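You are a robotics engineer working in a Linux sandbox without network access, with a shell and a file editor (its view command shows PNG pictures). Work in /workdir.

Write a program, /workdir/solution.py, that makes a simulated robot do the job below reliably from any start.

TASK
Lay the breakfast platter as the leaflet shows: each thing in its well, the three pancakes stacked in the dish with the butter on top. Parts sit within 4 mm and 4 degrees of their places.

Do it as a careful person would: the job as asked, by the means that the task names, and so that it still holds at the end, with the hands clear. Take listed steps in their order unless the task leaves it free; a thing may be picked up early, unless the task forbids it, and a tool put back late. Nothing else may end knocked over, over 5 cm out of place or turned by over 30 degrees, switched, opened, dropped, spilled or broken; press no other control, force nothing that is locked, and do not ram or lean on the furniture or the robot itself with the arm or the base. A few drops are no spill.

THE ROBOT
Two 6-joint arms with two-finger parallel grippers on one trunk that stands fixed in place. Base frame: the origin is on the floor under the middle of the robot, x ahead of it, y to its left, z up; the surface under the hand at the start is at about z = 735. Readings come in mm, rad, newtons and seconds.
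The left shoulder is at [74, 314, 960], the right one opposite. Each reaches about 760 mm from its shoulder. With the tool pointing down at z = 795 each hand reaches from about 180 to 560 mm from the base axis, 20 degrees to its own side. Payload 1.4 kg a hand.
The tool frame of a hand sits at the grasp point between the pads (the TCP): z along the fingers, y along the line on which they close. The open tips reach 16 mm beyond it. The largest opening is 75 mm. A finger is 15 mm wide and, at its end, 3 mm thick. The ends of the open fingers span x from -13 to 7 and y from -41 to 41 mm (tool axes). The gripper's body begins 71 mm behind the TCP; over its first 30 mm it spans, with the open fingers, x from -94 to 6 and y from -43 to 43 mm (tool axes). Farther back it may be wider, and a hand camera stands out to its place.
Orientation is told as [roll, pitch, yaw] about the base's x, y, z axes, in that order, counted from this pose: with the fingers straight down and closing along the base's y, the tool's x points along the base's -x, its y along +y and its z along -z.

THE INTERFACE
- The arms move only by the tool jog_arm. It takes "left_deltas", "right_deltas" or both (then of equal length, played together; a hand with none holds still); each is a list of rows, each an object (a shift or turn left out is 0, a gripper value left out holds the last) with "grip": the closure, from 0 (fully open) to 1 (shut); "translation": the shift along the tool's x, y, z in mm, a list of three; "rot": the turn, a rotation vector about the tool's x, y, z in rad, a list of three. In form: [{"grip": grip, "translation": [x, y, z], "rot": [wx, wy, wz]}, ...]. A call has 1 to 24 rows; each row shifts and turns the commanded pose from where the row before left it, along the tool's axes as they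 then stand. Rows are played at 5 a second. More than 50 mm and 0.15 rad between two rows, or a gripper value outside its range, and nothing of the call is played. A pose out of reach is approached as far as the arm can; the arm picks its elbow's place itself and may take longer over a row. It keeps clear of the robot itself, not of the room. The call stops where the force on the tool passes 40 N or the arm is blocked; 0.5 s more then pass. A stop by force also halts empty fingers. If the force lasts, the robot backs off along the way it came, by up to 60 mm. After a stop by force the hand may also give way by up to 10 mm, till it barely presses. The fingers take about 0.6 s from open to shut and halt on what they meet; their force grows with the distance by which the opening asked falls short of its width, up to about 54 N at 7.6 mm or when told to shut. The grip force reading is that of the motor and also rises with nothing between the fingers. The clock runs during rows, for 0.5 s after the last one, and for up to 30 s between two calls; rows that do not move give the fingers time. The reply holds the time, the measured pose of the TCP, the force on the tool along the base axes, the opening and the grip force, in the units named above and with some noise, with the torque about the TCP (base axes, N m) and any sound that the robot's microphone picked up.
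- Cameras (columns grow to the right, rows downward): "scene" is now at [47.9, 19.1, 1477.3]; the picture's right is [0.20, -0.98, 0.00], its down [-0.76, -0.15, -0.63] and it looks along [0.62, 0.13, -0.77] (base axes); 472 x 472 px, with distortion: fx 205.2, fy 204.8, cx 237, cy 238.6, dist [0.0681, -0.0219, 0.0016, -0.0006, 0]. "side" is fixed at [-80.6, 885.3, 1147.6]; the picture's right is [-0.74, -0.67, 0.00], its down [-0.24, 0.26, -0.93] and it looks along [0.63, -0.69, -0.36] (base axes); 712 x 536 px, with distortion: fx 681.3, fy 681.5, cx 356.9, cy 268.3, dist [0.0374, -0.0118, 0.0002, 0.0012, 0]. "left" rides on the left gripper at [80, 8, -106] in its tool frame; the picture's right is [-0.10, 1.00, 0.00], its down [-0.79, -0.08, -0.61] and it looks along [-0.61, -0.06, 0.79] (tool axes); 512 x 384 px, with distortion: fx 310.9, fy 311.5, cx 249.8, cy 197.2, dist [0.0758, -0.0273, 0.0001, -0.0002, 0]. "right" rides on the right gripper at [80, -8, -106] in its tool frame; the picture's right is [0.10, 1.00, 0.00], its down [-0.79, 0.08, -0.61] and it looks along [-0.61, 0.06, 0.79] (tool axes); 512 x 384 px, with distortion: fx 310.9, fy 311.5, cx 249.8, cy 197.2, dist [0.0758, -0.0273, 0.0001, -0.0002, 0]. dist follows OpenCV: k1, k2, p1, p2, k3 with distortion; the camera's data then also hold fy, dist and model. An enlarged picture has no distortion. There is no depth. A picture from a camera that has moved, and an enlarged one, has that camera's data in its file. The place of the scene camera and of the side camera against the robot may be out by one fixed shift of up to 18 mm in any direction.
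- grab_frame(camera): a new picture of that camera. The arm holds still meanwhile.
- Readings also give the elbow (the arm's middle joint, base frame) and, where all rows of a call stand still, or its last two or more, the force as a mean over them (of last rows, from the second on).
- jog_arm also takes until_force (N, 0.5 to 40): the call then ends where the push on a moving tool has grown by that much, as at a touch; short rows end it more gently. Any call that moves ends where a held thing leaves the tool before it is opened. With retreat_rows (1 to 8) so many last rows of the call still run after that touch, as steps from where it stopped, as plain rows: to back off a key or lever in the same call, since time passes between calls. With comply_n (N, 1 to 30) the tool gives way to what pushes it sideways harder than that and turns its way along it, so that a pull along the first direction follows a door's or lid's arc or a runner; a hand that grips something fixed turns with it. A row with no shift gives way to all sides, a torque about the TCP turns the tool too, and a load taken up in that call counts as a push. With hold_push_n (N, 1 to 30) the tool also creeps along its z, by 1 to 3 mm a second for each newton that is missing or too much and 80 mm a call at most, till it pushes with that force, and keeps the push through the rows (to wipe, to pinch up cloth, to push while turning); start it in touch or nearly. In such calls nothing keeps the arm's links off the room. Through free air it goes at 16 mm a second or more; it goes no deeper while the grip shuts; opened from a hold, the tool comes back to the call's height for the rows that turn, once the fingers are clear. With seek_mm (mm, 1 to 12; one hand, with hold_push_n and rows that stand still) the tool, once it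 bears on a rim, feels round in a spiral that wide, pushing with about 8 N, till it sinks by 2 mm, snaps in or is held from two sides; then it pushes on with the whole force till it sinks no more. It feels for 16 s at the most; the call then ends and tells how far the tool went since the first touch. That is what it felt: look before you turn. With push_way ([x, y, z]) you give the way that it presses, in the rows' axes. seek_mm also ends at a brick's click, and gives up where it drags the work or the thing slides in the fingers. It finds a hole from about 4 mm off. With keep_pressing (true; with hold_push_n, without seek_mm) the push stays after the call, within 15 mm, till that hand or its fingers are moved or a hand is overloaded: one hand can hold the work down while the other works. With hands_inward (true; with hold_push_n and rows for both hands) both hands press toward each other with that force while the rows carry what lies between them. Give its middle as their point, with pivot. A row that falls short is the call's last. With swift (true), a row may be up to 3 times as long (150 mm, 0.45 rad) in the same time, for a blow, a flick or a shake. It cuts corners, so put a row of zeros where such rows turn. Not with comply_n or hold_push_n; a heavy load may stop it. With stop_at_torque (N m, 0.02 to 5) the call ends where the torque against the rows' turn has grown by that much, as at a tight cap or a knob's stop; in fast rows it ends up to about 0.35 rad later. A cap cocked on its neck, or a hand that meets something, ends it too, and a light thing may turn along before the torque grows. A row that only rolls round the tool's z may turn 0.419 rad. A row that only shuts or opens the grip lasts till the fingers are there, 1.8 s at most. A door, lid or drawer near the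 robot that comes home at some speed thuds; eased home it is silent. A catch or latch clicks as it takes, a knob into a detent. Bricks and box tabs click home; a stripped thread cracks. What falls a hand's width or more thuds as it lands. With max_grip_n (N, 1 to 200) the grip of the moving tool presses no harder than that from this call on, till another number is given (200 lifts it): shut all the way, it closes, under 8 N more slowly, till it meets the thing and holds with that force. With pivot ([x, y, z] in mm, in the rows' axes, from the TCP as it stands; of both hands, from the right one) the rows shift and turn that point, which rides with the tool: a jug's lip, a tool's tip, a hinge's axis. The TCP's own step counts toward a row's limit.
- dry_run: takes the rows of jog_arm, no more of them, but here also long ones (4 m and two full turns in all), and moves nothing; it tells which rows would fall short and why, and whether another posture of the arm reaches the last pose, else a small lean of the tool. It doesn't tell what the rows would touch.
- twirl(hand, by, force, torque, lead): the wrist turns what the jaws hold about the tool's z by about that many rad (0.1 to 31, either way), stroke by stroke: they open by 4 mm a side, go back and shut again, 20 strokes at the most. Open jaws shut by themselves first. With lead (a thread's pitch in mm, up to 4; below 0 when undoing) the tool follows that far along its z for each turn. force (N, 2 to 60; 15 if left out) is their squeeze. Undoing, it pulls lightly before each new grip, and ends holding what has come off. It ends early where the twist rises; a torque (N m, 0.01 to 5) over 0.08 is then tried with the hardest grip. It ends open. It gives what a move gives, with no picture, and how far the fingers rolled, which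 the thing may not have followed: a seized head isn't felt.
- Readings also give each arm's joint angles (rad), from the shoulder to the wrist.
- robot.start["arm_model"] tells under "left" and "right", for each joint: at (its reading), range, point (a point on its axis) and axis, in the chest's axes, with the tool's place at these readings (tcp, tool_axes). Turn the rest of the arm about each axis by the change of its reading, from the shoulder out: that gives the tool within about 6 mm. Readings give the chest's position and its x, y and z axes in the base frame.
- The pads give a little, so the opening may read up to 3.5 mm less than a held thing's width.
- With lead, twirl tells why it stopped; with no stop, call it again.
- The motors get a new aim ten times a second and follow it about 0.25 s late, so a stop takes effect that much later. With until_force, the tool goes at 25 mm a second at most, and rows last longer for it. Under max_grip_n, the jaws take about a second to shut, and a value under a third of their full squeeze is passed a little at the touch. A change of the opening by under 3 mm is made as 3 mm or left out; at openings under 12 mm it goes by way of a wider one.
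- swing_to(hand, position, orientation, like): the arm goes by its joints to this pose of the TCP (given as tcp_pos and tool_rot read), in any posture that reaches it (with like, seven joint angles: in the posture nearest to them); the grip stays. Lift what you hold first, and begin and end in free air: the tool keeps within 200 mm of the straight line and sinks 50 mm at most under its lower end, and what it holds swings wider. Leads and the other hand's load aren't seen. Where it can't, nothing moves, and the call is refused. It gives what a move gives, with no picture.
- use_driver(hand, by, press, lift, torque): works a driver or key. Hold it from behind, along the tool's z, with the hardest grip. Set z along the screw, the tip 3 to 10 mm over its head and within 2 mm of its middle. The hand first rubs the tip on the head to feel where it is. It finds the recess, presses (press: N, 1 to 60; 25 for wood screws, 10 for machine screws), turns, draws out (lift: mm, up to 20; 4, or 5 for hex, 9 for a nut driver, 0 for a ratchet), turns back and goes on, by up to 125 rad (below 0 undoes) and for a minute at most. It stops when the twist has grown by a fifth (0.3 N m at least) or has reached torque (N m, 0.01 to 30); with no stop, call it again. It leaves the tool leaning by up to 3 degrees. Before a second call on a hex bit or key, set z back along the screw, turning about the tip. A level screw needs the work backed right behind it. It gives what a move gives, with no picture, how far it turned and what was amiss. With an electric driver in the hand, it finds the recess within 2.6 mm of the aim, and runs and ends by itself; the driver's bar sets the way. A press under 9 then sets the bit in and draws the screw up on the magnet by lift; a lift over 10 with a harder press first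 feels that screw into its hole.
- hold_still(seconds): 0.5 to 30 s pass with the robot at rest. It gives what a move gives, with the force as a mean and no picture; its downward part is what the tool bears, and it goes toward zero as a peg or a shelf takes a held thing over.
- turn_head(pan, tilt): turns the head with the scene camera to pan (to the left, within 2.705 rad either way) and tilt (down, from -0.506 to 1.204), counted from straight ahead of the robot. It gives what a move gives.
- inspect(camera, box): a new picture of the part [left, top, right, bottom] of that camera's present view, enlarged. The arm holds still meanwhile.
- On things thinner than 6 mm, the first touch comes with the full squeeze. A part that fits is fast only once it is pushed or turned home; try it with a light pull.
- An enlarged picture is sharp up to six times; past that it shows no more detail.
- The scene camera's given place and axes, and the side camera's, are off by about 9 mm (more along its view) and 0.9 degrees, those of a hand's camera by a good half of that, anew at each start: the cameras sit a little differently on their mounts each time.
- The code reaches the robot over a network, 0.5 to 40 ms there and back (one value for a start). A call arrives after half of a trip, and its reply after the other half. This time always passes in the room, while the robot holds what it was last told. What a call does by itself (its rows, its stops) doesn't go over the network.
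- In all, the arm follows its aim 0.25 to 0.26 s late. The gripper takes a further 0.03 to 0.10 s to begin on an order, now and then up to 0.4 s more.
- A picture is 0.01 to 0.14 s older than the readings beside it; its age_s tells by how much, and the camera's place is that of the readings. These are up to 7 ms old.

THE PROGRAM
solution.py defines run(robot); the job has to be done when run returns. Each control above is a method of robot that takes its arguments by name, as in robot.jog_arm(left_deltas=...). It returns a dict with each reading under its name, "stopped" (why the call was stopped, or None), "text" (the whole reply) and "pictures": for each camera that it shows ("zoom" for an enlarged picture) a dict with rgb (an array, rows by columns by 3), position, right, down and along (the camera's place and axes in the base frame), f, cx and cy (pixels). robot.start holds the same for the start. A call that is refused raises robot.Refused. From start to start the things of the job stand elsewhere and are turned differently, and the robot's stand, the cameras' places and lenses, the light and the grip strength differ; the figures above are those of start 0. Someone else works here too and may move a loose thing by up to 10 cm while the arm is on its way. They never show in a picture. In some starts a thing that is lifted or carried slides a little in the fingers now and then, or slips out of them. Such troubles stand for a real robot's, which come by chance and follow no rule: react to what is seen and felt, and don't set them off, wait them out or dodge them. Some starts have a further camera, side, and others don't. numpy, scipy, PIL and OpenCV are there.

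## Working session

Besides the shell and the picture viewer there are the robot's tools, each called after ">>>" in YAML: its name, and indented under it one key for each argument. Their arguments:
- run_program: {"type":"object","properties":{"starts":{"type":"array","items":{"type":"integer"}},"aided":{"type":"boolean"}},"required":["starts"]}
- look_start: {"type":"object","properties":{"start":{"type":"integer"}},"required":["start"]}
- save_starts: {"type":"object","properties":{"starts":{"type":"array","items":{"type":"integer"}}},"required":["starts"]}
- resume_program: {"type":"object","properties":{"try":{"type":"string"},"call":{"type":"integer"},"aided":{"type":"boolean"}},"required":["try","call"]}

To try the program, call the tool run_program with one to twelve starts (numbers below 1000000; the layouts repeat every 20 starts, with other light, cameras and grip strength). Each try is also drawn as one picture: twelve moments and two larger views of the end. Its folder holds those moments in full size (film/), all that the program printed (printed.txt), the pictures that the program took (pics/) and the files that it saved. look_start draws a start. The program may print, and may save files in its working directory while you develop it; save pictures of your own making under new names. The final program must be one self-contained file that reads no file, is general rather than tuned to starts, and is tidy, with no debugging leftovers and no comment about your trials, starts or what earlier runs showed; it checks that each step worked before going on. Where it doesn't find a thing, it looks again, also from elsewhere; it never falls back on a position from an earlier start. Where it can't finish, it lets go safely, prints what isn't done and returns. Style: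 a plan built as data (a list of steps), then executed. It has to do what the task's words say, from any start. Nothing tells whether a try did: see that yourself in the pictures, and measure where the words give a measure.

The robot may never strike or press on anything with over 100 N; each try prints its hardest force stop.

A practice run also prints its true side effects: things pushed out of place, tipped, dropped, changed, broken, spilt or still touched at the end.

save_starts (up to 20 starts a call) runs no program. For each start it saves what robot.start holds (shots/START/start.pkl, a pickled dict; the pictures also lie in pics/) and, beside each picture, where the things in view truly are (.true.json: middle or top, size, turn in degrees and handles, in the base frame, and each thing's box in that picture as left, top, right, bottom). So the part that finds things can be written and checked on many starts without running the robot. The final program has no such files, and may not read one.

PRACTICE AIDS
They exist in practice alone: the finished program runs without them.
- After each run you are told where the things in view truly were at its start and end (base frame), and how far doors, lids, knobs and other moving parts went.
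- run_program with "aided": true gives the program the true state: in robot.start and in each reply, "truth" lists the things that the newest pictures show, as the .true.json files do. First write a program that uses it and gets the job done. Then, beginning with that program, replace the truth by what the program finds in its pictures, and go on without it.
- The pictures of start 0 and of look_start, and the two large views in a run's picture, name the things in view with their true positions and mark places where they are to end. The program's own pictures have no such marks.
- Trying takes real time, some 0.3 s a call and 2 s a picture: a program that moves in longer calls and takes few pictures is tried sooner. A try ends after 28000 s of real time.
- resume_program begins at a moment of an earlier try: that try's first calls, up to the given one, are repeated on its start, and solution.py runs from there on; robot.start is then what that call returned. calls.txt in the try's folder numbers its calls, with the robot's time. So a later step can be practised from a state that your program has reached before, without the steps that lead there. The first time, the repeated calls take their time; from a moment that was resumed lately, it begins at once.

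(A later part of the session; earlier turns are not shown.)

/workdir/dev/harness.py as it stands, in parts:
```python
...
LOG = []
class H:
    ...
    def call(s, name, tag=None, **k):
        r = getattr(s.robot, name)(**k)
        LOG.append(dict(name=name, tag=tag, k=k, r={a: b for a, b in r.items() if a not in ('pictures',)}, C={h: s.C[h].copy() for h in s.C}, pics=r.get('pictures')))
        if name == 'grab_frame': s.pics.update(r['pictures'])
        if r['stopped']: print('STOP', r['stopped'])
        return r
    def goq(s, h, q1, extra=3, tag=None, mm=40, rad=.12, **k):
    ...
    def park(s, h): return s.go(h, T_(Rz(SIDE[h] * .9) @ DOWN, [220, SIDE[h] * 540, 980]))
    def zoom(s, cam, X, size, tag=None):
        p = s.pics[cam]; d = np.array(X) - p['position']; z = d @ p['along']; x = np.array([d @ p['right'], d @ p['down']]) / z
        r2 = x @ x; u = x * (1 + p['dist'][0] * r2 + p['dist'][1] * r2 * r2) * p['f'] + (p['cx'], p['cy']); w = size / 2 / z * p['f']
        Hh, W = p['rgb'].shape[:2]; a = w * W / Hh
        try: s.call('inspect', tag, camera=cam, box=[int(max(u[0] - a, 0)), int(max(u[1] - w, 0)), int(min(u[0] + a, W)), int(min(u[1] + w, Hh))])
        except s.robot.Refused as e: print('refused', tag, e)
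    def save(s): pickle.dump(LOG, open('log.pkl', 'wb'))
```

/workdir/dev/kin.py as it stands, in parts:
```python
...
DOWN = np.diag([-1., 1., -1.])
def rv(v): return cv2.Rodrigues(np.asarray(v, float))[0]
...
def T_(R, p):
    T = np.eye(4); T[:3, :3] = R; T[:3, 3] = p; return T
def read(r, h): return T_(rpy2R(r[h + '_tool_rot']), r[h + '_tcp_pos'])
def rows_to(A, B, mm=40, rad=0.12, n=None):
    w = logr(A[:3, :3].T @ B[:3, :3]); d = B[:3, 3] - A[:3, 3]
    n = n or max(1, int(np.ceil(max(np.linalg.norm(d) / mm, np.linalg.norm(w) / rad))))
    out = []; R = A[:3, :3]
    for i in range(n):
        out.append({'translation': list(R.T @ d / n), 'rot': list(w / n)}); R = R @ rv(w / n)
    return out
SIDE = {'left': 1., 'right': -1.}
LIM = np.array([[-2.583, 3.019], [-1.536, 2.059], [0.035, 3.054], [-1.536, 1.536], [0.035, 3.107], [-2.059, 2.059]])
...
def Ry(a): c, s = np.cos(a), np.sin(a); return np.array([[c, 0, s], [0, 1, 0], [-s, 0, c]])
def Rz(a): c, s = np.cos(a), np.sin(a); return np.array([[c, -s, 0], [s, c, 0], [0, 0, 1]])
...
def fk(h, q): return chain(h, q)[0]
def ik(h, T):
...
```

View /workdir/pics/a.png

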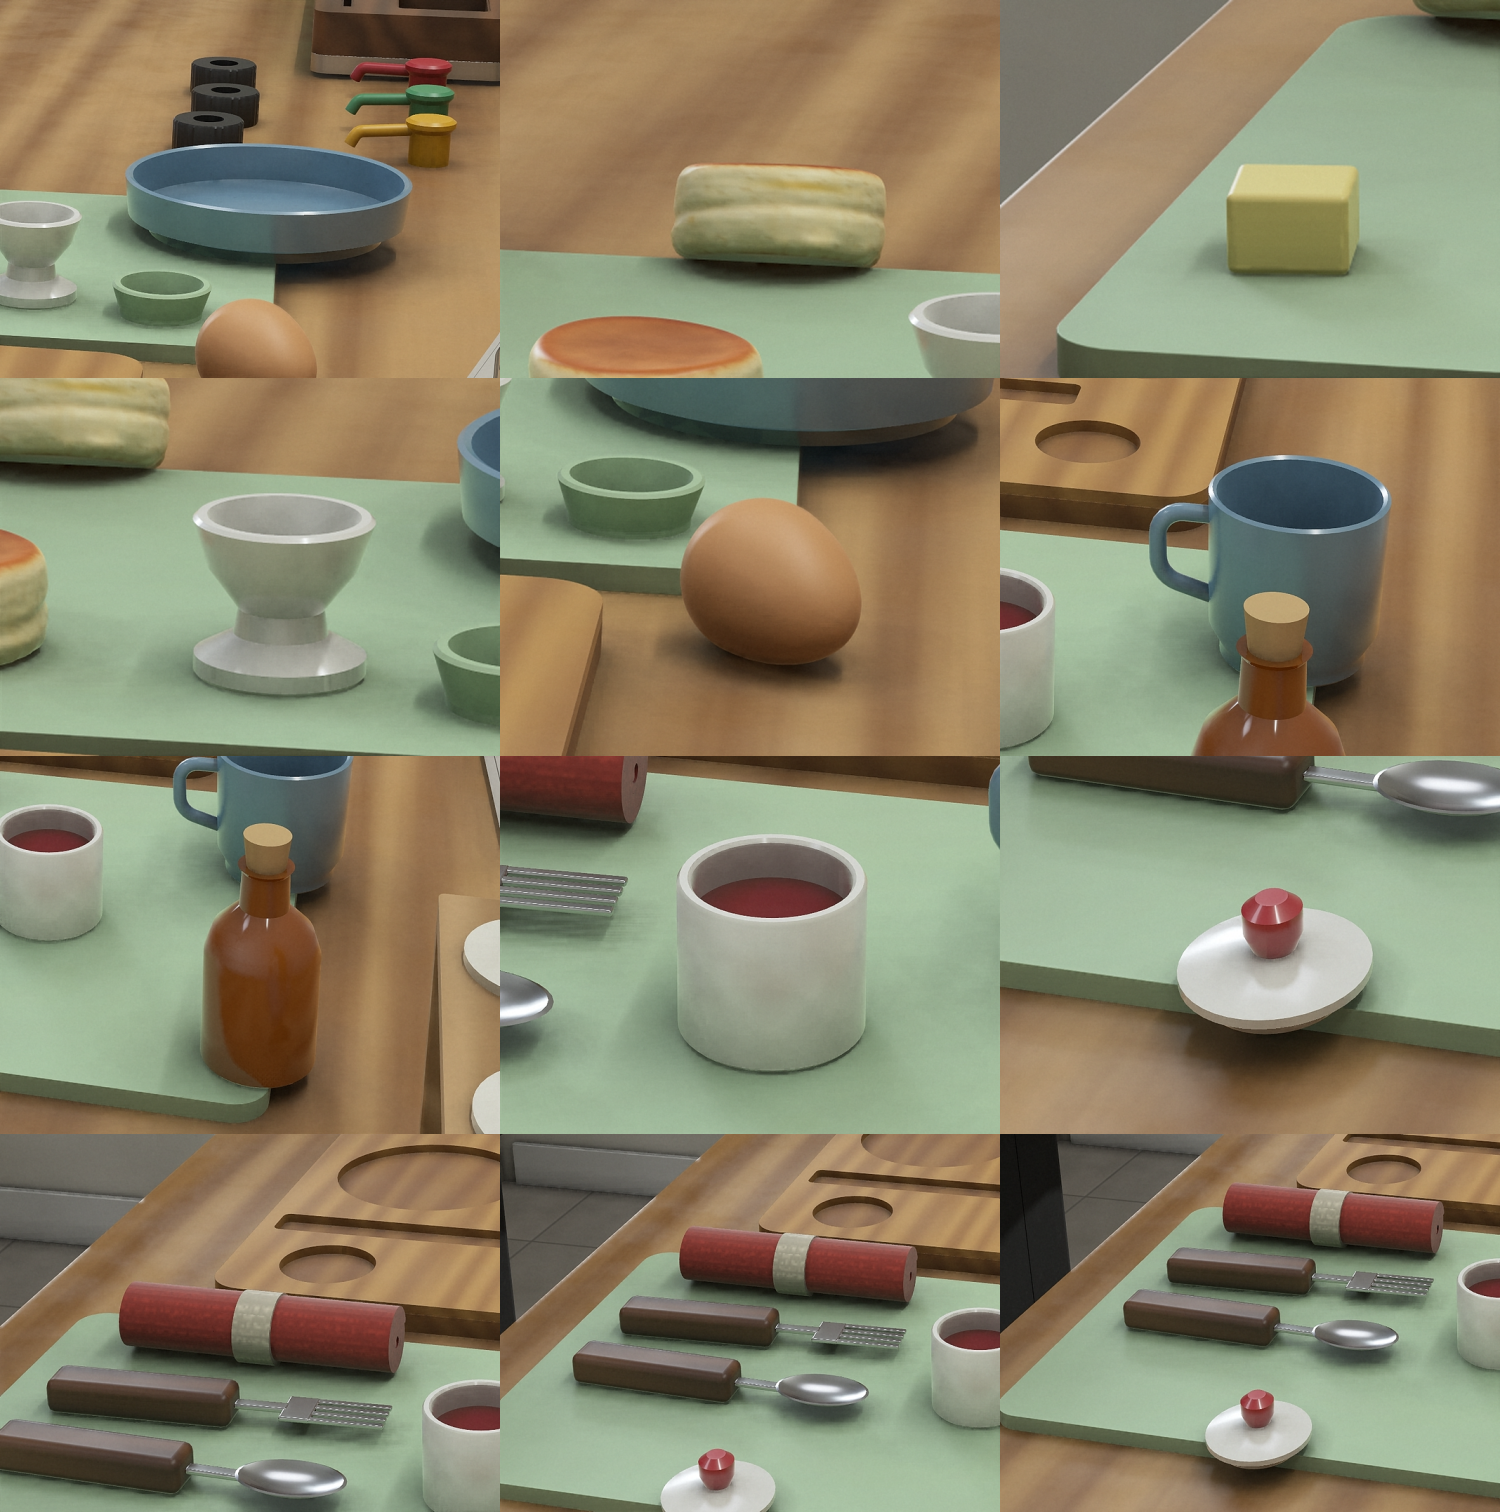

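View /workdir/pics/b.png

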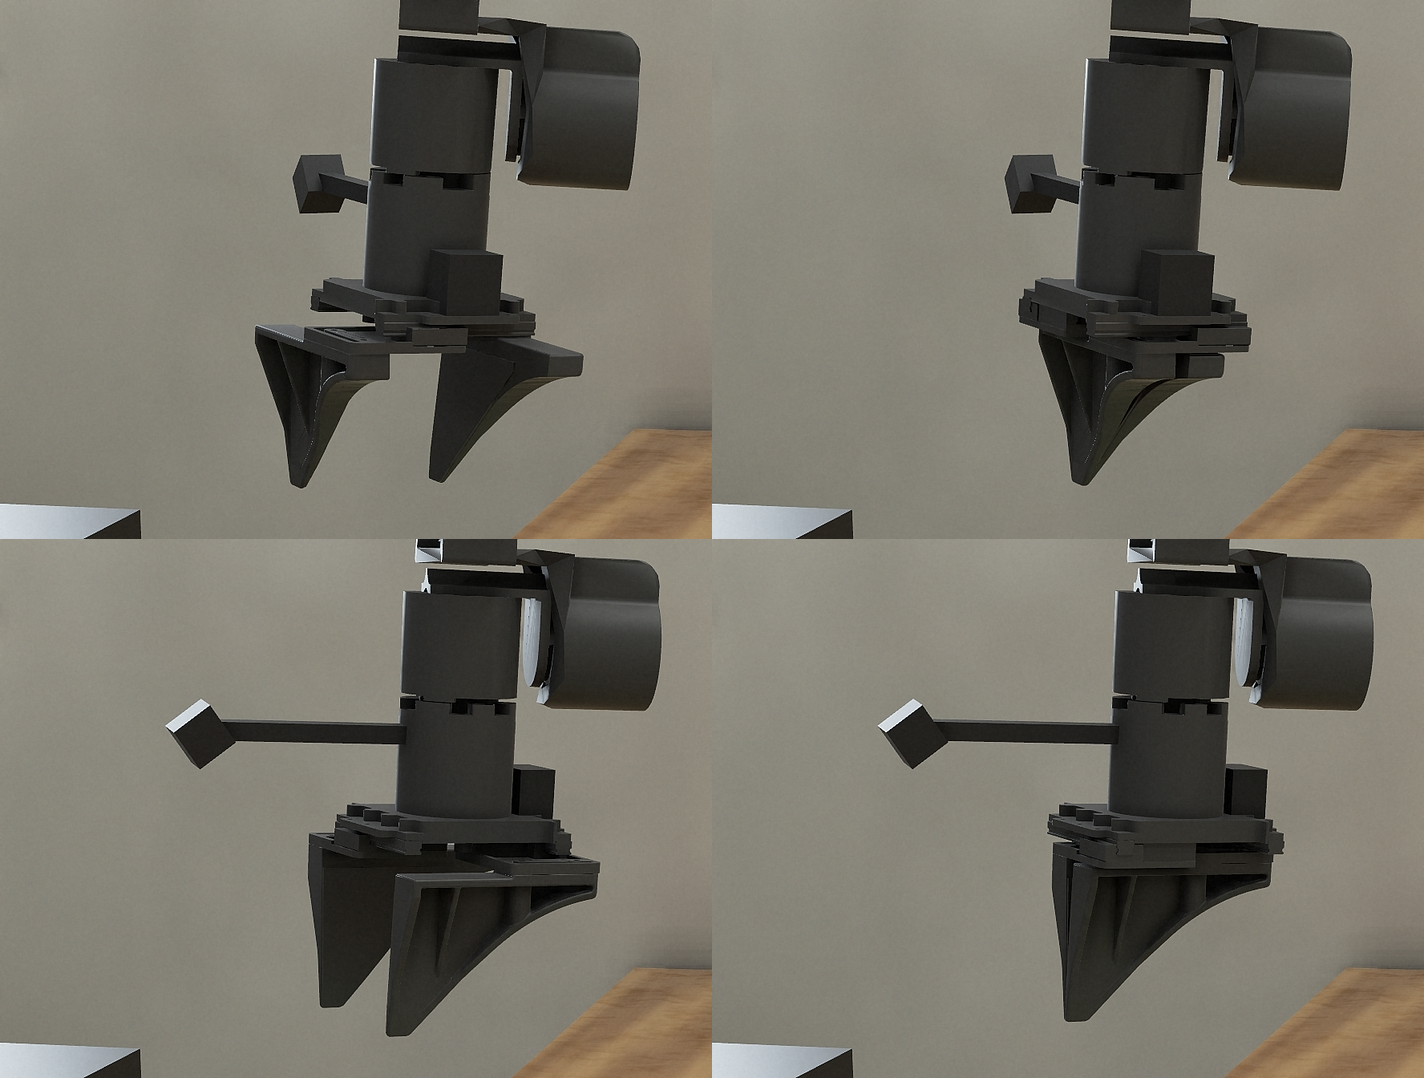

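```bash
cd /workdir/dev; cat > exp4.py <<'E'
np.set_printoptions(precision=1,suppress=True,linewidth=170)
def run(robot):
    s = H(robot)
    for h in SIDE: s.park(h)
    F = np.array([.006, .024, .015, .014, .012, .012]); MIN = np.array([.012, .03, .025, .02, .02, .02])
    def play(h, qs, tag):
        Ts = [s.C[h]] + [fk(h, q) for q in qs]; s.C[h] = Ts[-1]
        return s.call('jog_arm', tag, **{h + '_deltas': [rows_to(a, b, n=1)[0] for a, b in zip(Ts, Ts[1:])]})
    def up(T, d): T = T.copy(); T[2, 3] += d; return T
    rng = np.random.default_rng(0)
    for h, pos, tilt, yaw in (('left', [330, 100, 880], 0, 0), ('left', [480, 60, 880], .25, .5), ('left', [520, 100, 900], .5, -.4), ('right', [300, -250, 880], 0, .3), ('right', [450, -100, 880], .1, -1), ('right', [500, 0, 890], .45, .5)):
        az = np.arctan2(pos[1] - 300 * SIDE[h], pos[0] - 60)
        G = T_(Rz(az) @ Ry(-tilt) @ Rz(yaw) @ DOWN, pos)
        for n in (3, 6, 12):
            off = np.zeros(6)
            for it, dz in enumerate((0, 0, 0, -7)):
                T = up(G, dz); qg = ik(h, T)[0]; ts = np.linspace(1, 0, n + 1)
                path = np.array([ik(h, up(T, 30 * t))[0] for t in ts]); D = qg - path[0]; d = np.where(np.abs(D) < .002, 1, np.sign(D)) if it == 0 else d
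                ext = np.maximum(MIN - D * d, 0) * d
                path = path - ext * np.clip(ts * 1.5 - .5, 0, 1)[:, None]
                s.goq(h, path[0] - d * F, extra=1, tag='back')
                r = play(h, [path[0] + d * F + off] + list(path[1:] + d * F + off) + [path[-1] + d * F + off] * 2, 'app')
                M = read(r, h); e = qg - ik(h, M)[0]
                print(h, n, it, 'err', M[:3, 3] - T[:3, 3], 'dq', e * 1000, 'D', D * 1000 if it == 0 else '')
                off += e
        if pos[0] >= 500: s.park(h)
    s.save()
E
cat kin.py harness.py exp4.py > ../solution.py
```

```text
(no output)
```

>>> run_program:
  starts: [3]

```text
start 3: the program ran to its end; ended at 288 s after 149 calls; force stops 0; side effects: none; picture: runs/006_start3/film.png
truly, at the start (base frame, mm): breakfast platter middle [465.0, 75.0, 742.0], turned -90.0 degrees; blue pancake dish middle [562.0, 459.0, 756.0], turned 156.0 degrees; mini pancake middle [409.0, 492.0, 755.0], turned 91.0 degrees; mini pancake middle [380.0, 339.0, 755.0], turned 163.0 degrees; mini pancake middle [301.0, 503.0, 755.0], turned 152.0 degrees; butter cube middle [270.0, 347.0, 747.0], turned -100.0 degrees; white egg cup middle [501.0, 301.0, 762.0], turned -13.0 degrees; boiled egg middle [296.0, 266.0, 755.0], turned -94.0 degrees; blue coffee cup middle [557.0, -186.0, 772.0], turned -117.0 degrees; corked syrup cruet middle [499.0, -284.0, 788.0], turned -177.0 degrees; white jam pot middle [591.0, -350.0, 763.0], turned -43.0 degrees; jam pot lid middle [363.0, -361.0, 756.0], turned 126.0 degrees; rolled red napkin middle [381.0, -170.0, 759.0], turned -87.0 degrees; dessert fork middle [384.0, -230.0, 751.0], turned -85.0 degrees; egg spoon middle [386.0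, -286.0, 751.0], turned -89.0 degrees; wooden crank knob middle [560.0, -540.0, 753.0], turned -90.0 degrees
truly, at the end (base frame, mm): breakfast platter middle [465.0, 75.0, 742.0], turned -90.0 degrees; blue pancake dish middle [562.0, 459.0, 756.0], turned 156.0 degrees; mini pancake middle [409.0, 492.0, 755.0], turned 91.0 degrees; mini pancake middle [380.0, 339.0, 755.0], turned 163.0 degrees; mini pancake middle [301.0, 503.0, 755.0], turned 152.0 degrees; butter cube middle [270.0, 347.0, 747.0], turned -100.0 degrees; white egg cup middle [501.0, 301.0, 762.0], turned -13.0 degrees; boiled egg middle [296.0, 266.0, 755.0], turned -94.0 degrees; blue coffee cup middle [557.0, -186.0, 772.0], turned -117.0 degrees; corked syrup cruet middle [499.0, -284.0, 788.0], turned -177.0 degrees; white jam pot middle [591.0, -350.0, 763.0], turned -43.0 degrees; jam pot lid middle [363.0, -361.0, 756.0], turned 126.0 degrees; rolled red napkin middle [381.0, -170.0, 759.0], turned -87.0 degrees; dessert fork middle [384.0, -230.0, 751.0], turned -85.0 degrees; egg spoon middle [386.0, -286.0, 751.0], turned -89.0 degrees; green prep board middle [445.0, 403.0, 746.0], turned -90.0 degrees
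  40.3   81.2 -121.5    0.     0. ]
right 6 1 err [-1.7 -0.1 -1.3] dq [ -3.2   4.7 -11.1   7.1  -2.9  -0.6] D 
right 6 2 err [ 0.4 -0.1  0.4] dq [ 0.7 -2.7  4.5 -4.2  1.4  6.3] D 
right 6 3 err [ 0.4  0.2 -0.1] dq [ 0.5  0.9 -0.9  2.9  0.8 -1.9] D 
right 12 0 err [ 0.3 -0.3 -1.8] dq [-0.  -7.1 -0.3  3.6 -1.   4.6] D [   0.    40.3   81.2 -121.5    0.     0. ]
right 12 1 err [ 0.1  0.5 -0.9] dq [ 0.5 -1.  -2.4  4.8  2.4 -3.9] D 
right 12 2 err [ 0.2 -0.1  0.3] dq [-0.2 -8.5  9.5 -9.9 -1.3 -0.6] D 
right 12 3 err [-0.1  0.1 -0.5] dq [-2.   6.7 -8.7  9.8 -2.1  0.6] D 
right 3 0 err [ 1.1  0.6 -1.2] dq [-1.4 -7.   7.4 -1.  -3.   0.2] D [   0.    14.3   95.7 -110.     0.     0. ]
right 3 1 err [-0.3 -0.5 -1. ] dq [ 0.7  1.3 -6.1  4.7 -0.2  0.2] D 
right 3 2 err [1.  0.3 1.2] dq [ 1.2 -0.4  5.  -0.9  3.4  4.6] D 
right 3 3 err [-1.6 -1.3  0.3] dq [-0.   4.3 -5.6 -3.6 -4.2 -3.5] D 
right 6 0 err [ 1.6 -0.3 -0.8] dq [ 2.2 -2.   0.2  6.1  0.9  1.8] D [   0.    14.3   95.7 -110.     0.     0. ]
right 6 1 err [ 0.5  0.3 -0.1] dq [ 0.  -3.6  5.7 -2.8  0.8  1.4] D 
right 6 2 err [ 0.3 -0.4  0.3] dq [-0.4 -2.   5.2 -5.3 -4.5 -2.8] D 
right 6 3 err [-1.9 -0.4 -0.4] dq [ -0.9   7.5 -14.2   6.6  -0.1   0.5] D 
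right 12 0 err [ 0.6  0.2 -2.3] dq [-1.5 -7.   3.2  1.7 -4.   2.1] D [   0.    14.3   95.7 -110.     0.     0. ]
right 12 1 err [0.8 0.3 0.2] dq [ 0.  -3.7  7.  -3.5 -0.2 -0.6] D 
right 12 2 err [ 0.1 -0.2  0.7] dq [ 1.1  6.4 -8.1  6.7  0.9 -3.4] D 
right 12 3 err [-0.3 -0.2 -0.2] dq [ 0.3 -1.5  1.6 -3.1  0.1 -1.4] D 
right 3 0 err [ 1.5 -0.7 -2.2] dq [ 3.6 -1.8 -6.1 10.6  3.2  1.9] D [   0.     2.3  115.  -117.3    0.     0. ]
right 3 1 err [-1.   0.3  0.9] dq [-3.2  4.8 -5.6  2.1 -6.  -3.4] D 
right 3 2 err [-1.1  0.6 -0.7] dq [-1.  -2.8  3.7 -5.7  4.   0.8] D 
right 3 3 err [ 1.1 -0.7  0.8] dq [ 2.   3.7 -4.9  6.5 -1.1 -0.7] D 
right 6 0 err [ 1.5 -0.1 -0.4] dq [ 2.2 -1.  -1.   6.4  1.2  0.4] D [   0.     2.3  115.  -117.3    0.     0. ]
right 6 1 err [-1.1  1.2 -1. ] dq [-4.  -1.5 -1.1  0.9 -3.6 -1.9] D 
right 6 2 err [ 0.8 -0.   1. ] dq [ 1.9 -2.9  9.2 -6.3  3.4  0.7] D 
right 6 3 err [-0.1 -0.2 -1.3] dq [ -0.3   3.7 -12.7  11.7  -0.8   3.3] D 
right 12 0 err [ 0.4  0.7 -1. ] dq [-0.6 -0.9 -3.   6.7  0.   0.1] D [   0.     2.3  115.  -117.3    0.     0. ]
right 12 1 err [ 1.6 -0.7  1.6] dq [3.9 2.8 0.1 2.9 3.8 1.5] D 
right 12 2 err [-0.3 -0.  -0.2] dq [-1.6  2.  -4.8  3.7 -4.4 -1.9] D 
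right 12 3 err [ 0.5 -1.   0.3] dq [  2.8  -5.7  13.1 -13.4   2.9   2.8] D
```

```bash
cd /workdir; cat runs/006_start3/printed.txt
```

```text
left 3 0 err [-1.2  1.1 -1.4] dq [ 1.4 -2.2 -3.8 -1.   3.   4.8] D [   0.    28.5   80.7 -109.2    0.     0. ]
left 3 1 err [ 0.4 -0.3  0.5] dq [ 1.4 -5.   8.8 -7.8  3.   0.8] D 
left 3 2 err [-0.4  0.7 -0.7] dq [ 1.2  1.9 -5.7  3.8  0.  -1.4] D 
left 3 3 err [ 0.   0.5 -1.2] dq [ -0.2   4.2 -10.5  11.2  -3.   -0.7] D 
left 6 0 err [-1.1  1.  -1.2] dq [ 0.2  1.2 -7.4  3.2 -0.   1.7] D [   0.    28.5   80.7 -109.2    0.     0. ]
left 6 1 err [-0.6 -0.6  0.1] dq [-1.7 -1.3  2.  -2.7  0.  -6.2] D 
left 6 2 err [-0.6 -0.1 -0.2] dq [-0.8  1.3 -2.8  1.5  3.   7.6] D 
left 6 3 err [ 0.1 -0.3  0.3] dq [-1.1 -2.4  4.5 -4.1 -2.  -3.6] D 
left 12 0 err [-0.5  0.5 -3. ] dq [ 1.  -9.3 -0.2  0.5  2.   2.4] D [   0.    28.5   80.7 -109.2    0.     0. ]
left 12 1 err [-0.6 -0.3  1.6] dq [ 0.9  2.9  2.2 -5.2  5.  -1.6] D 
left 12 2 err [0.1 0.8 0.2] dq [  0.8   8.2 -10.1   8.9  -3.   -1.7] D 
left 12 3 err [ 1. -1.  0.] dq [-1.7 -9.7 13.8 -9.  -2.   0.7] D 
left 3 0 err [-0.6  1.9 -0.6] dq [ 3.3 -0.4 -1.3 -4.4  1.6  1.9] D [   0.     3.5  112.9 -116.4    0.     0. ]
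left 3 1 err [ 0.4 -0.2 -1.6] dq [-1.  -3.8  0.6  3.  -1.7  5.2] D 
left 3 2 err [-0.5  0.   0. ] dq [ 1.7  1.3 -2.8  0.4  5.4 -4.4] D 
left 3 3 err [ 0.4 -0.2  1.7] dq [-0.8  1.7  3.8 -3.  -2.5 -1.1] D 
left 6 0 err [-1.2 -0.5  0.5] dq [-0.1  1.7 -1.4 -2.   6.7  4.5] D [   0.     3.5  112.9 -116.4    0.     0. ]
left 6 1 err [2.8 1.1 0.2] dq [  3.  -10.9  20.5 -10.7  -5.   -0.6] D 
left 6 2 err [-2.3  1.2 -0.6] dq [  0.8  13.2 -25.7  12.8   1.9  -2. ] D 
left 6 3 err [ 1.7 -0.9  0.7] dq [ 0.1 -4.9 11.1 -2.4  0.9  1.7] D 
left 12 0 err [-0.8  0.   1.1] dq [ 1.   2.7 -0.7 -2.8  6.1  3.8] D [   0.     3.5  112.9 -116.4    0.     0. ]
left 12 1 err [ 0.2  0.7 -1. ] dq [  1.    4.1 -11.3  10.1  -1.6  -1.3] D 
left 12 2 err [1.9 0.  0.7] dq [  0.6 -13.1  26.4 -17.1  -3.    1.6] D 
left 12 3 err [-1.6  0.7 -0.3] dq [  0.9   6.1 -12.1   4.3   4.2   3.7] D 
left 3 0 err [-0.7  1.3 -1.6] dq [ 3.2 -4.6  4.2 -9.1  5.1  2.4] D [   0.    15.5   94.9 -110.4    0.     0. ]
left 3 1 err [ 1.7  0.1 -1.2] dq [ 2.7 -6.1  4.9  2.2  3.8  2.8] D 
left 3 2 err [-1.   0.4  2.9] dq [-0.9  9.  -3.9 -2.4 -2.1  0.6] D 
left 3 3 err [ 0.3  0.6 -0.5] dq [ 1.3 -3.1  4.  -3.6 -0.7 -2. ] D 
left 6 0 err [-0.8  0.7 -1.3] dq [  1.5  -4.9   5.7 -10.    2.8  -0. ] D [   0.    15.5   94.9 -110.4    0.     0. ]
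left 6 1 err [0.5 1.7 0.3] dq [ 2.9  3.7 -5.8  4.9 -1.2  2.2] D 
left 6 2 err [ 0.2 -0.8 -0.1] dq [-0.2  1.  -2.8  5.   4.1  3.4] D 
left 6 3 err [0.2 0.4 1.1] dq [  0.6  -4.1  12.8 -14.2  -1.1  -0.3] D 
left 12 0 err [-0.4  0.5 -0.5] dq [ 2.5  0.2 -1.2 -1.3  6.2  2.1] D [   0.    15.5   94.9 -110.4    0.     0. ]
left 12 1 err [ 1.1 -0.4  0.2] dq [ -0.3  -9.3  17.4 -13.2  -1.5   0.7] D 
left 12 2 err [-2.   1.1 -2.8] dq [ -0.    4.3 -17.3   9.7  -0.7   0.6] D 
left 12 3 err [ 1.8 -1.1  3.1] dq [ 0.8 -1.3 13.2 -6.4  3.2 -2.4] D 
right 3 0 err [ 0.2  0.3 -1.4] dq [-1.3 -9.8  4.  -1.5  0.2  2.3] D [   0.    40.3   81.2 -121.5    0.     0. ]
right 3 1 err [-0.1 -0.5 -0.5] dq [-0.  -1.3 -1.1  1.2 -3.4 -2.4] D 
right 3 2 err [ 0.2  0.  -0.4] dq [ 1.5 -1.8  0.4  0.9  1.9  0.1] D 
right 3 3 err [ 0.1 -1.   0.7] dq [ 2.7  8.7 -5.8  4.6 -1.1  3.3] D 
right 6 0 err [ 1.2 -0.1 -0.3] dq [  1.7 -11.4  10.6  -6.5   0.2   0.3] D [   0.    40.3   81.2 -121.5    0.     0. ]
right 6 1 err [-1.7 -0.1 -1.3] dq [ -3.2   4.7 -11.1   7.1  -2.9  -0.6] D 
right 6 2 err [ 0.4 -0.1  0.4] dq [ 0.7 -2.7  4.5 -4.2  1.4  6.3] D 
right 6 3 err [ 0.4  0.2 -0.1] dq [ 0.5  0.9 -0.9  2.9  0.8 -1.9] D 
right 12 0 err [ 0.3 -0.3 -1.8] dq [-0.  -7.1 -0.3  3.6 -1.   4.6] D [   0.    40.3   81.2 -121.5    0.     0. ]
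right 12 1 err [ 0.1  0.5 -0.9] dq [ 0.5 -1.  -2.4  4.8  2.4 -3.9] D 
right 12 2 err [ 0.2 -0.1  0.3] dq [-0.2 -8.5  9.5 -9.9 -1.3 -0.6] D 
right 12 3 err [-0.1  0.1 -0.5] dq [-2.   6.7 -8.7  9.8 -2.1  0.6] D 
right 3 0 err [ 1.1  0.6 -1.2] dq [-1.4 -7.   7.4 -1.  -3.   0.2] D [   0.    14.3   95.7 -110.     0.     0. ]
right 3 1 err [-0.3 -0.5 -1. ] dq [ 0.7  1.3 -6.1  4.7 -0.2  0.2] D 
right 3 2 err [1.  0.3 1.2] dq [ 1.2 -0.4  5.  -0.9  3.4  4.6] D 
right 3 3 err [-1.6 -1.3  0.3] dq [-0.   4.3 -5.6 -3.6 -4.2 -3.5] D 
right 6 0 err [ 1.6 -0.3 -0.8] dq [ 2.2 -2.   0.2  6.1  0.9  1.8] D [   0.    14.3   95.7 -110.     0.     0. ]
right 6 1 err [ 0.5  0.3 -0.1] dq [ 0.  -3.6  5.7 -2.8  0.8  1.4] D 
right 6 2 err [ 0.3 -0.4  0.3] dq [-0.4 -2.   5.2 -5.3 -4.5 -2.8] D 
right 6 3 err [-1.9 -0.4 -0.4] dq [ -0.9   7.5 -14.2   6.6  -0.1   0.5] D 
right 12 0 err [ 0.6  0.2 -2.3] dq [-1.5 -7.   3.2  1.7 -4.   2.1] D [   0.    14.3   95.7 -110.     0.     0. ]
right 12 1 err [0.8 0.3 0.2] dq [ 0.  -3.7  7.  -3.5 -0.2 -0.6] D 
right 12 2 err [ 0.1 -0.2  0.7] dq [ 1.1  6.4 -8.1  6.7  0.9 -3.4] D 
right 12 3 err [-0.3 -0.2 -0.2] dq [ 0.3 -1.5  1.6 -3.1  0.1 -1.4] D 
right 3 0 err [ 1.5 -0.7 -2.2] dq [ 3.6 -1.8 -6.1 10.6  3.2  1.9] D [   0.     2.3  115.  -117.3    0.     0. ]
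right 3 1 err [-1.   0.3  0.9] dq [-3.2  4.8 -5.6  2.1 -6.  -3.4] D 
right 3 2 err [-1.1  0.6 -0.7] dq [-1.  -2.8  3.7 -5.7  4.   0.8] D 
right 3 3 err [ 1.1 -0.7  0.8] dq [ 2.   3.7 -4.9  6.5 -1.1 -0.7] D 
right 6 0 err [ 1.5 -0.1 -0.4] dq [ 2.2 -1.  -1.   6.4  1.2  0.4] D [   0.     2.3  115.  -117.3    0.     0. ]
right 6 1 err [-1.1  1.2 -1. ] dq [-4.  -1.5 -1.1  0.9 -3.6 -1.9] D 
right 6 2 err [ 0.8 -0.   1. ] dq [ 1.9 -2.9  9.2 -6.3  3.4  0.7] D 
right 6 3 err [-0.1 -0.2 -1.3] dq [ -0.3   3.7 -12.7  11.7  -0.8   3.3] D 
right 12 0 err [ 0.4  0.7 -1. ] dq [-0.6 -0.9 -3.   6.7  0.   0.1] D [   0.     2.3  115.  -117.3    0.     0. ]
right 12 1 err [ 1.6 -0.7  1.6] dq [3.9 2.8 0.1 2.9 3.8 1.5] D 
right 12 2 err [-0.3 -0.  -0.2] dq [-1.6  2.  -4.8  3.7 -4.4 -1.9] D 
right 12 3 err [ 0.5 -1.   0.3] dq [  2.8  -5.7  13.1 -13.4   2.9   2.8] D 
```

```bash
cd /workdir/dev; cat > exp5.py <<'E'
def run(robot):
    s = H(robot)
    for h in SIDE: s.park(h)
    s.call('turn_head', pan=0, tilt=1.05)
    r = s.call('grab_frame', 'scene', camera='scene')
    truth = {}
    for t in s.truth + r['truth']: truth[(t['name'], tuple(t['centre']))] = t
    plat = np.array([t for t in truth.values() if t['name'] == 'breakfast platter'][0]['centre'])
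    p = s.pics['scene']; f = p['f']; w = int(f * .62)
    for j in (0, 1):
        for i in (-1.5, -.5, .5):
            u, v = int(p['cx'] + i * (w - 4)), int(p['cy'] + f * .42 - (j + 1) * (w - 4) * (1 if j == 0 else .8))
            s.call('inspect', 'tile', camera='scene', box=[u, v, u + w, v + w])
    rng = np.random.default_rng(int(f * 10))
    for t in truth.values():
        if 'platter' not in t['name'] and 'board' not in t['name']: s.zoom('scene', t['centre'], max(200, max(t['size']) + 50), t['name'])
    for h in SIDE:
        for roll in np.linspace(-1.8, 1.8, 8):
            for _ in range(20000):
                pos = np.array([rng.uniform(230, 600), rng.uniform(-200, 330) * SIDE[h], rng.uniform(860, 940)])
                az = np.arctan2(pos[1] - 300 * SIDE[h], pos[0] - 60)
                R = Rz(az) @ rv([rng.uniform(-.6, .6), rng.uniform(-.6, .6), 0]) @ Rz(roll) @ DOWN
                q, m = ik(h, T_(R, pos))
                if m < 10 or (q < LIM[:, 0] + .1).any() or (q > LIM[:, 1] - .1).any(): continue
                cam = pos + R @ (80, 8 * SIDE[h], -106); ray = R @ np.array([-.3, 0, .95])
                hit = cam + ray * (750 - cam[2]) / ray[2]
                pts = np.array([pos, cam, pos + R @ (-94, 43, -71), pos + R @ (-94, -43, -71)])
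                if ray[2] > -.7 or np.abs(hit - plat)[0] > 60 or np.abs(hit - plat)[1] > 110 or pts[:, 2].min() < 870 or pts[:, 0].max() > plat[0] + 140 or pts[:, 0].min() < 220: continue
                s.goq(h, q); s.call('grab_frame', 'cal', camera=h); break
        ts = [t for t in truth.values() if 'platter' not in t['name'] and 'board' not in t['name'] and 0 < (t['centre'][1] - plat[1]) * SIDE[h] < 560]
        for t in sorted(ts, key=lambda t: t['centre'][0]):
            c = np.array(t['centre']); az = np.arctan2(c[1] - 300 * SIDE[h], c[0] - 60); yaw = rng.uniform(-.8, .8) if c[0] > 300 else rng.choice([-1.6, 1.6])
            for tilt in (0, .2, .4, .55, .7):
                R = Rz(az + yaw * (1 - tilt)) @ Ry(-tilt) @ DOWN; pos = c - R[:, 2] * (868 - c[2]) / -R[2, 2] * 1.0
                pos[:2] -= R[:2, 0] * 25
                q, m = ik(h, T_(R, pos))
                if m > 8 and (q > LIM[:, 0] + .05).all() and (q < LIM[:, 1] - .05).all():
                    s.goq(h, q); s.call('grab_frame', t['name'], camera=h); s.zoom(h, c, max(t['size']) + 35, t['name']); break
        s.park(h)
    LOG.append(dict(name='truth', tag=None, truth=list(truth.values()), pics=None, start={k: v for k, v in robot.start.items()}))
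    s.save()
E
cat kin.py harness.py exp5.py > ../solution.py; df -h /workdir | tail -1
```

```text
/dev/vda        252G  1.6G   80G   2% /
```

>>> run_program:
  starts: [20,24,25,27]
  aided: true

```text
start 20: the program ran to its end; ended at 94 s after 102 calls; force stops 0; side effects: none; picture: runs/007_start20/film.png
truly, at the start (base frame, mm): breakfast platter middle [465.0, 125.0, 742.0], turned -90.0 degrees; blue pancake dish middle [618.0, 548.0, 755.0], turned -99.0 degrees; mini pancake middle [324.0, 535.0, 755.0], turned -53.0 degrees; mini pancake middle [404.0, 396.0, 755.0], turned 53.0 degrees; mini pancake middle [305.0, 440.0, 755.0], turned -10.0 degrees; butter cube middle [603.0, 435.0, 750.0], turned 167.0 degrees; white egg cup middle [497.0, 367.0, 762.0], turned 127.0 degrees; boiled egg middle [613.0, 310.0, 755.0], turned 69.0 degrees; blue coffee cup middle [596.0, -161.0, 772.0], turned 1.0 degrees; corked syrup cruet middle [678.0, -250.0, 756.0], turned 97.0 degrees; white jam pot middle [515.0, -293.0, 763.0], turned -93.0 degrees; jam pot lid middle [369.0, -317.0, 756.0], turned -123.0 degrees; rolled red napkin middle [391.0, -112.0, 759.0], turned -93.0 degrees; dessert fork middle [388.0, -172.0, 751.0], turned -91.0 degrees; egg spoon middle [385.0, -228.0, 751.0], turned -95.0 degrees; green prep board middle [445.0, 453.0, 746.0], turned -90.0 degrees
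truly, at the end (base frame, mm): breakfast platter middle [465.0, 125.0, 742.0], turned -90.0 degrees; blue pancake dish middle [618.0, 548.0, 755.0], turned -99.0 degrees; mini pancake middle [324.0, 535.0, 755.0], turned -53.0 degrees; mini pancake middle [404.0, 396.0, 755.0], turned 53.0 degrees; mini pancake middle [305.0, 440.0, 755.0], turned -10.0 degrees; butter cube middle [603.0, 435.0, 750.0], turned 167.0 degrees; white egg cup middle [497.0, 367.0, 762.0], turned 127.0 degrees; boiled egg middle [613.0, 310.0, 755.0], turned 69.0 degrees; blue coffee cup middle [596.0, -161.0, 772.0], turned 1.0 degrees; corked syrup cruet middle [678.0, -250.0, 756.0], turned 97.0 degrees; white jam pot middle [515.0, -293.0, 763.0], turned -93.0 degrees; jam pot lid middle [369.0, -317.0, 756.0], turned -123.0 degrees; rolled red napkin middle [391.0, -112.0, 759.0], turned -93.0 degrees; dessert fork middle [388.0, -172.0, 751.0], turned -91.0 degrees; egg spoon middle [385.0, -228.0, 751.0], turned -95.0 degrees; green prep board middle [445.0, 453.0, 746.0], turned -90.0 degrees

start 24: the program ran to its end; ended at 111 s after 104 calls; force stops 0; side effects: none; picture: runs/007_start24/film.png
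truly, at the start (base frame, mm): breakfast platter middle [365.0, 75.0, 742.0], turned -90.0 degrees; blue pancake dish middle [433.0, 445.0, 756.0], turned -90.0 degrees; mini pancake middle [311.0, 506.0, 755.0], turned 139.0 degrees; mini pancake middle [300.0, 385.0, 755.0], turned -20.0 degrees; mini pancake middle [198.0, 413.0, 755.0], turned -3.0 degrees; butter cube middle [195.0, 308.0, 750.0], turned -170.0 degrees; white egg cup middle [380.0, 305.0, 762.0], turned -102.0 degrees; boiled egg middle [299.0, 272.0, 767.0], turned 45.0 degrees; blue coffee cup middle [454.0, -164.0, 772.0], turned -21.0 degrees; corked syrup cruet middle [580.0, -318.0, 756.0], turned -79.0 degrees; white jam pot middle [404.0, -386.0, 761.0], turned -141.0 degrees; jam pot lid middle [309.0, -307.0, 756.0], turned 40.0 degrees; rolled red napkin middle [306.0, -175.0, 759.0], turned -98.0 degrees; dessert fork middle [274.0, -234.0, 751.0], turned -85.0 degrees; egg spoon middle [211.0, -399.0, 751.0], turned 176.0 degrees; green prep board middle [345.0, 403.0, 746.0], turned -90.0 degrees
truly, at the end (base frame, mm): breakfast platter middle [365.0, 75.0, 742.0], turned -90.0 degrees; blue pancake dish middle [433.0, 445.0, 756.0], turned -90.0 degrees; mini pancake middle [311.0, 506.0, 755.0], turned 139.0 degrees; mini pancake middle [300.0, 385.0, 755.0], turned -20.0 degrees; mini pancake middle [198.0, 413.0, 755.0], turned -3.0 degrees; butter cube middle [195.0, 308.0, 750.0], turned -170.0 degrees; white egg cup middle [380.0, 305.0, 762.0], turned -102.0 degrees; boiled egg middle [299.0, 272.0, 767.0], turned 45.0 degrees; blue coffee cup middle [454.0, -164.0, 772.0], turned -21.0 degrees; corked syrup cruet middle [580.0, -318.0, 756.0], turned -79.0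 degrees; white jam pot middle [404.0, -386.0, 761.0], turned -141.0 degrees; jam pot lid middle [309.0, -307.0, 756.0], turned 40.0 degrees; rolled red napkin middle [306.0, -175.0, 759.0], turned -98.0 degrees; dessert fork middle [274.0, -234.0, 751.0], turned -85.0 degrees; egg spoon middle [211.0, -399.0, 751.0], turned 176.0 degrees; green prep board middle [345.0, 403.0, 746.0], turned -90.0 degrees

start 25: the program ran to its end; ended at 106 s after 103 calls; force stops 0; side effects: none; picture: runs/007_start25/film.png
truly, at the start (base frame, mm): breakfast platter middle [515.0, 25.0, 742.0], turned -90.0 degrees; blue pancake dish middle [644.0, 439.0, 756.0], turned -55.0 degrees; mini pancake middle [345.0, 310.0, 755.0], turned -172.0 degrees; mini pancake middle [567.0, 245.0, 755.0], turned -91.0 degrees; mini pancake middle [381.0, 440.0, 755.0], turned -166.0 degrees; butter cube middle [321.0, 398.0, 747.0], turned 91.0 degrees; white egg cup middle [484.0, 250.0, 762.0], turned 180.0 degrees; boiled egg middle [375.0, 215.0, 762.0], turned -36.0 degrees; blue coffee cup middle [615.0, -246.0, 772.0], turned -157.0 degrees; corked syrup cruet middle [718.0, -431.0, 756.0], turned 91.0 degrees; white jam pot middle [551.0, -341.0, 763.0], turned -140.0 degrees; jam pot lid middle [448.0, -412.0, 756.0], turned -11.0 degrees; rolled red napkin middle [425.0, -213.0, 759.0], turned -89.0 degrees; dessert fork middle [456.0, -270.0, 751.0], turned 78.0 degrees; egg spoon middle [340.0, -364.0, 751.0], turned 173.0 degrees; green prep board middle [495.0, 353.0, 746.0], turned -90.0 degrees
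truly, at the end (base frame, mm): breakfast platter middle [515.0, 25.0, 742.0], turned -90.0 degrees; blue pancake dish middle [644.0, 439.0, 756.0], turned -55.0 degrees; mini pancake middle [345.0, 310.0, 755.0], turned -172.0 degrees; mini pancake middle [567.0, 245.0, 755.0], turned -91.0 degrees; mini pancake middle [381.0, 440.0, 755.0], turned -166.0 degrees; butter cube middle [321.0, 398.0, 747.0], turned 91.0 degrees; white egg cup middle [484.0, 250.0, 762.0], turned 180.0 degrees; boiled egg middle [375.0, 215.0, 762.0], turned -36.0 degrees; blue coffee cup middle [615.0, -246.0, 772.0], turned -157.0 degrees; corked syrup cruet middle [718.0, -431.0, 756.0], turned 91.0 degrees; white jam pot middle [551.0, -341.0, 763.0], turned -140.0 degrees; jam pot lid middle [448.0, -412.0, 756.0], turned -11.0 degrees; rolled red napkin middle [425.0, -213.0, 759.0], turned -89.0 degrees; dessert fork middle [456.0, -270.0, 751.0], turned 78.0 degrees; egg spoon middle [340.0, -364.0, 751.0], turned 173.0 degrees; green prep board middle [495.0, 353.0, 746.0], turned -90.0 degrees

start 27: the program ran to its end; ended at 101 s after 101 calls; force stops 0; side effects: none; picture: runs/007_start27/film.png
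truly, at the start (base frame, mm): breakfast platter middle [365.0, 75.0, 742.0], turned -90.0 degrees; blue pancake dish middle [458.0, 502.0, 756.0], turned 63.0 degrees; mini pancake middle [316.0, 481.0, 755.0], turned -90.0 degrees; mini pancake middle [316.0, 357.0, 755.0], turned 16.0 degrees; mini pancake middle [225.0, 447.0, 755.0], turned 175.0 degrees; butter cube middle [183.0, 286.0, 747.0], turned -173.0 degrees; white egg cup middle [387.0, 324.0, 762.0], turned -90.0 degrees; boiled egg middle [486.0, 265.0, 758.0], turned 165.0 degrees; blue coffee cup middle [472.0, -213.0, 772.0], turned -85.0 degrees; corked syrup cruet middle [447.0, -371.0, 788.0], turned 130.0 degrees; white jam pot middle [410.0, -297.0, 763.0], turned -180.0 degrees; jam pot lid middle [342.0, -377.0, 755.0], turned -116.0 degrees; rolled red napkin middle [344.0, -157.0, 759.0], turned 76.0 degrees; dessert fork middle [291.0, -221.0, 751.0], turned -91.0 degrees; egg spoon middle [238.0, -318.0, 751.0], turned 24.0 degrees; green prep board middle [354.0, 407.0, 746.0], turned -90.0 degrees
truly, at the end (base frame, mm): breakfast platter middle [365.0, 75.0, 742.0], turned -90.0 degrees; blue pancake dish middle [458.0, 502.0, 756.0], turned 63.0 degrees; mini pancake middle [316.0, 481.0, 755.0], turned -90.0 degrees; mini pancake middle [316.0, 357.0, 755.0], turned 16.0 degrees; mini pancake middle [225.0, 447.0, 755.0], turned 175.0 degrees; butter cube middle [183.0, 286.0, 747.0], turned -173.0 degrees; white egg cup middle [387.0, 324.0, 762.0], turned -90.0 degrees; boiled egg middle [486.0, 265.0, 758.0], turned 165.0 degrees; blue coffee cup middle [472.0, -213.0, 772.0], turned -85.0 degrees; corked syrup cruet middle [447.0, -371.0, 788.0], turned 130.0 degrees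; white jam pot middle [410.0, -297.0, 763.0], turned -180.0 degrees; jam pot lid middle [342.0, -377.0, 755.0], turned -116.0 degrees; rolled red napkin middle [344.0, -157.0, 759.0], turned 76.0 degrees; dessert fork middle [291.0, -221.0, 751.0], turned -91.0 degrees; egg spoon middle [238.0, -318.0, 751.0], turned 24.0 degrees; green prep board middle [354.0, 407.0, 746.0], turned -90.0 degrees
```

```bash
cd /workdir; du -sh runs/*
```

```text
11M	runs/002_start0
4.6M	runs/003_start0
66M	runs/004_start14
44M	runs/005_start17
4.9M	runs/006_start3
64M	runs/007_start20
63M	runs/007_start24
63M	runs/007_start25
63M	runs/007_start27
```

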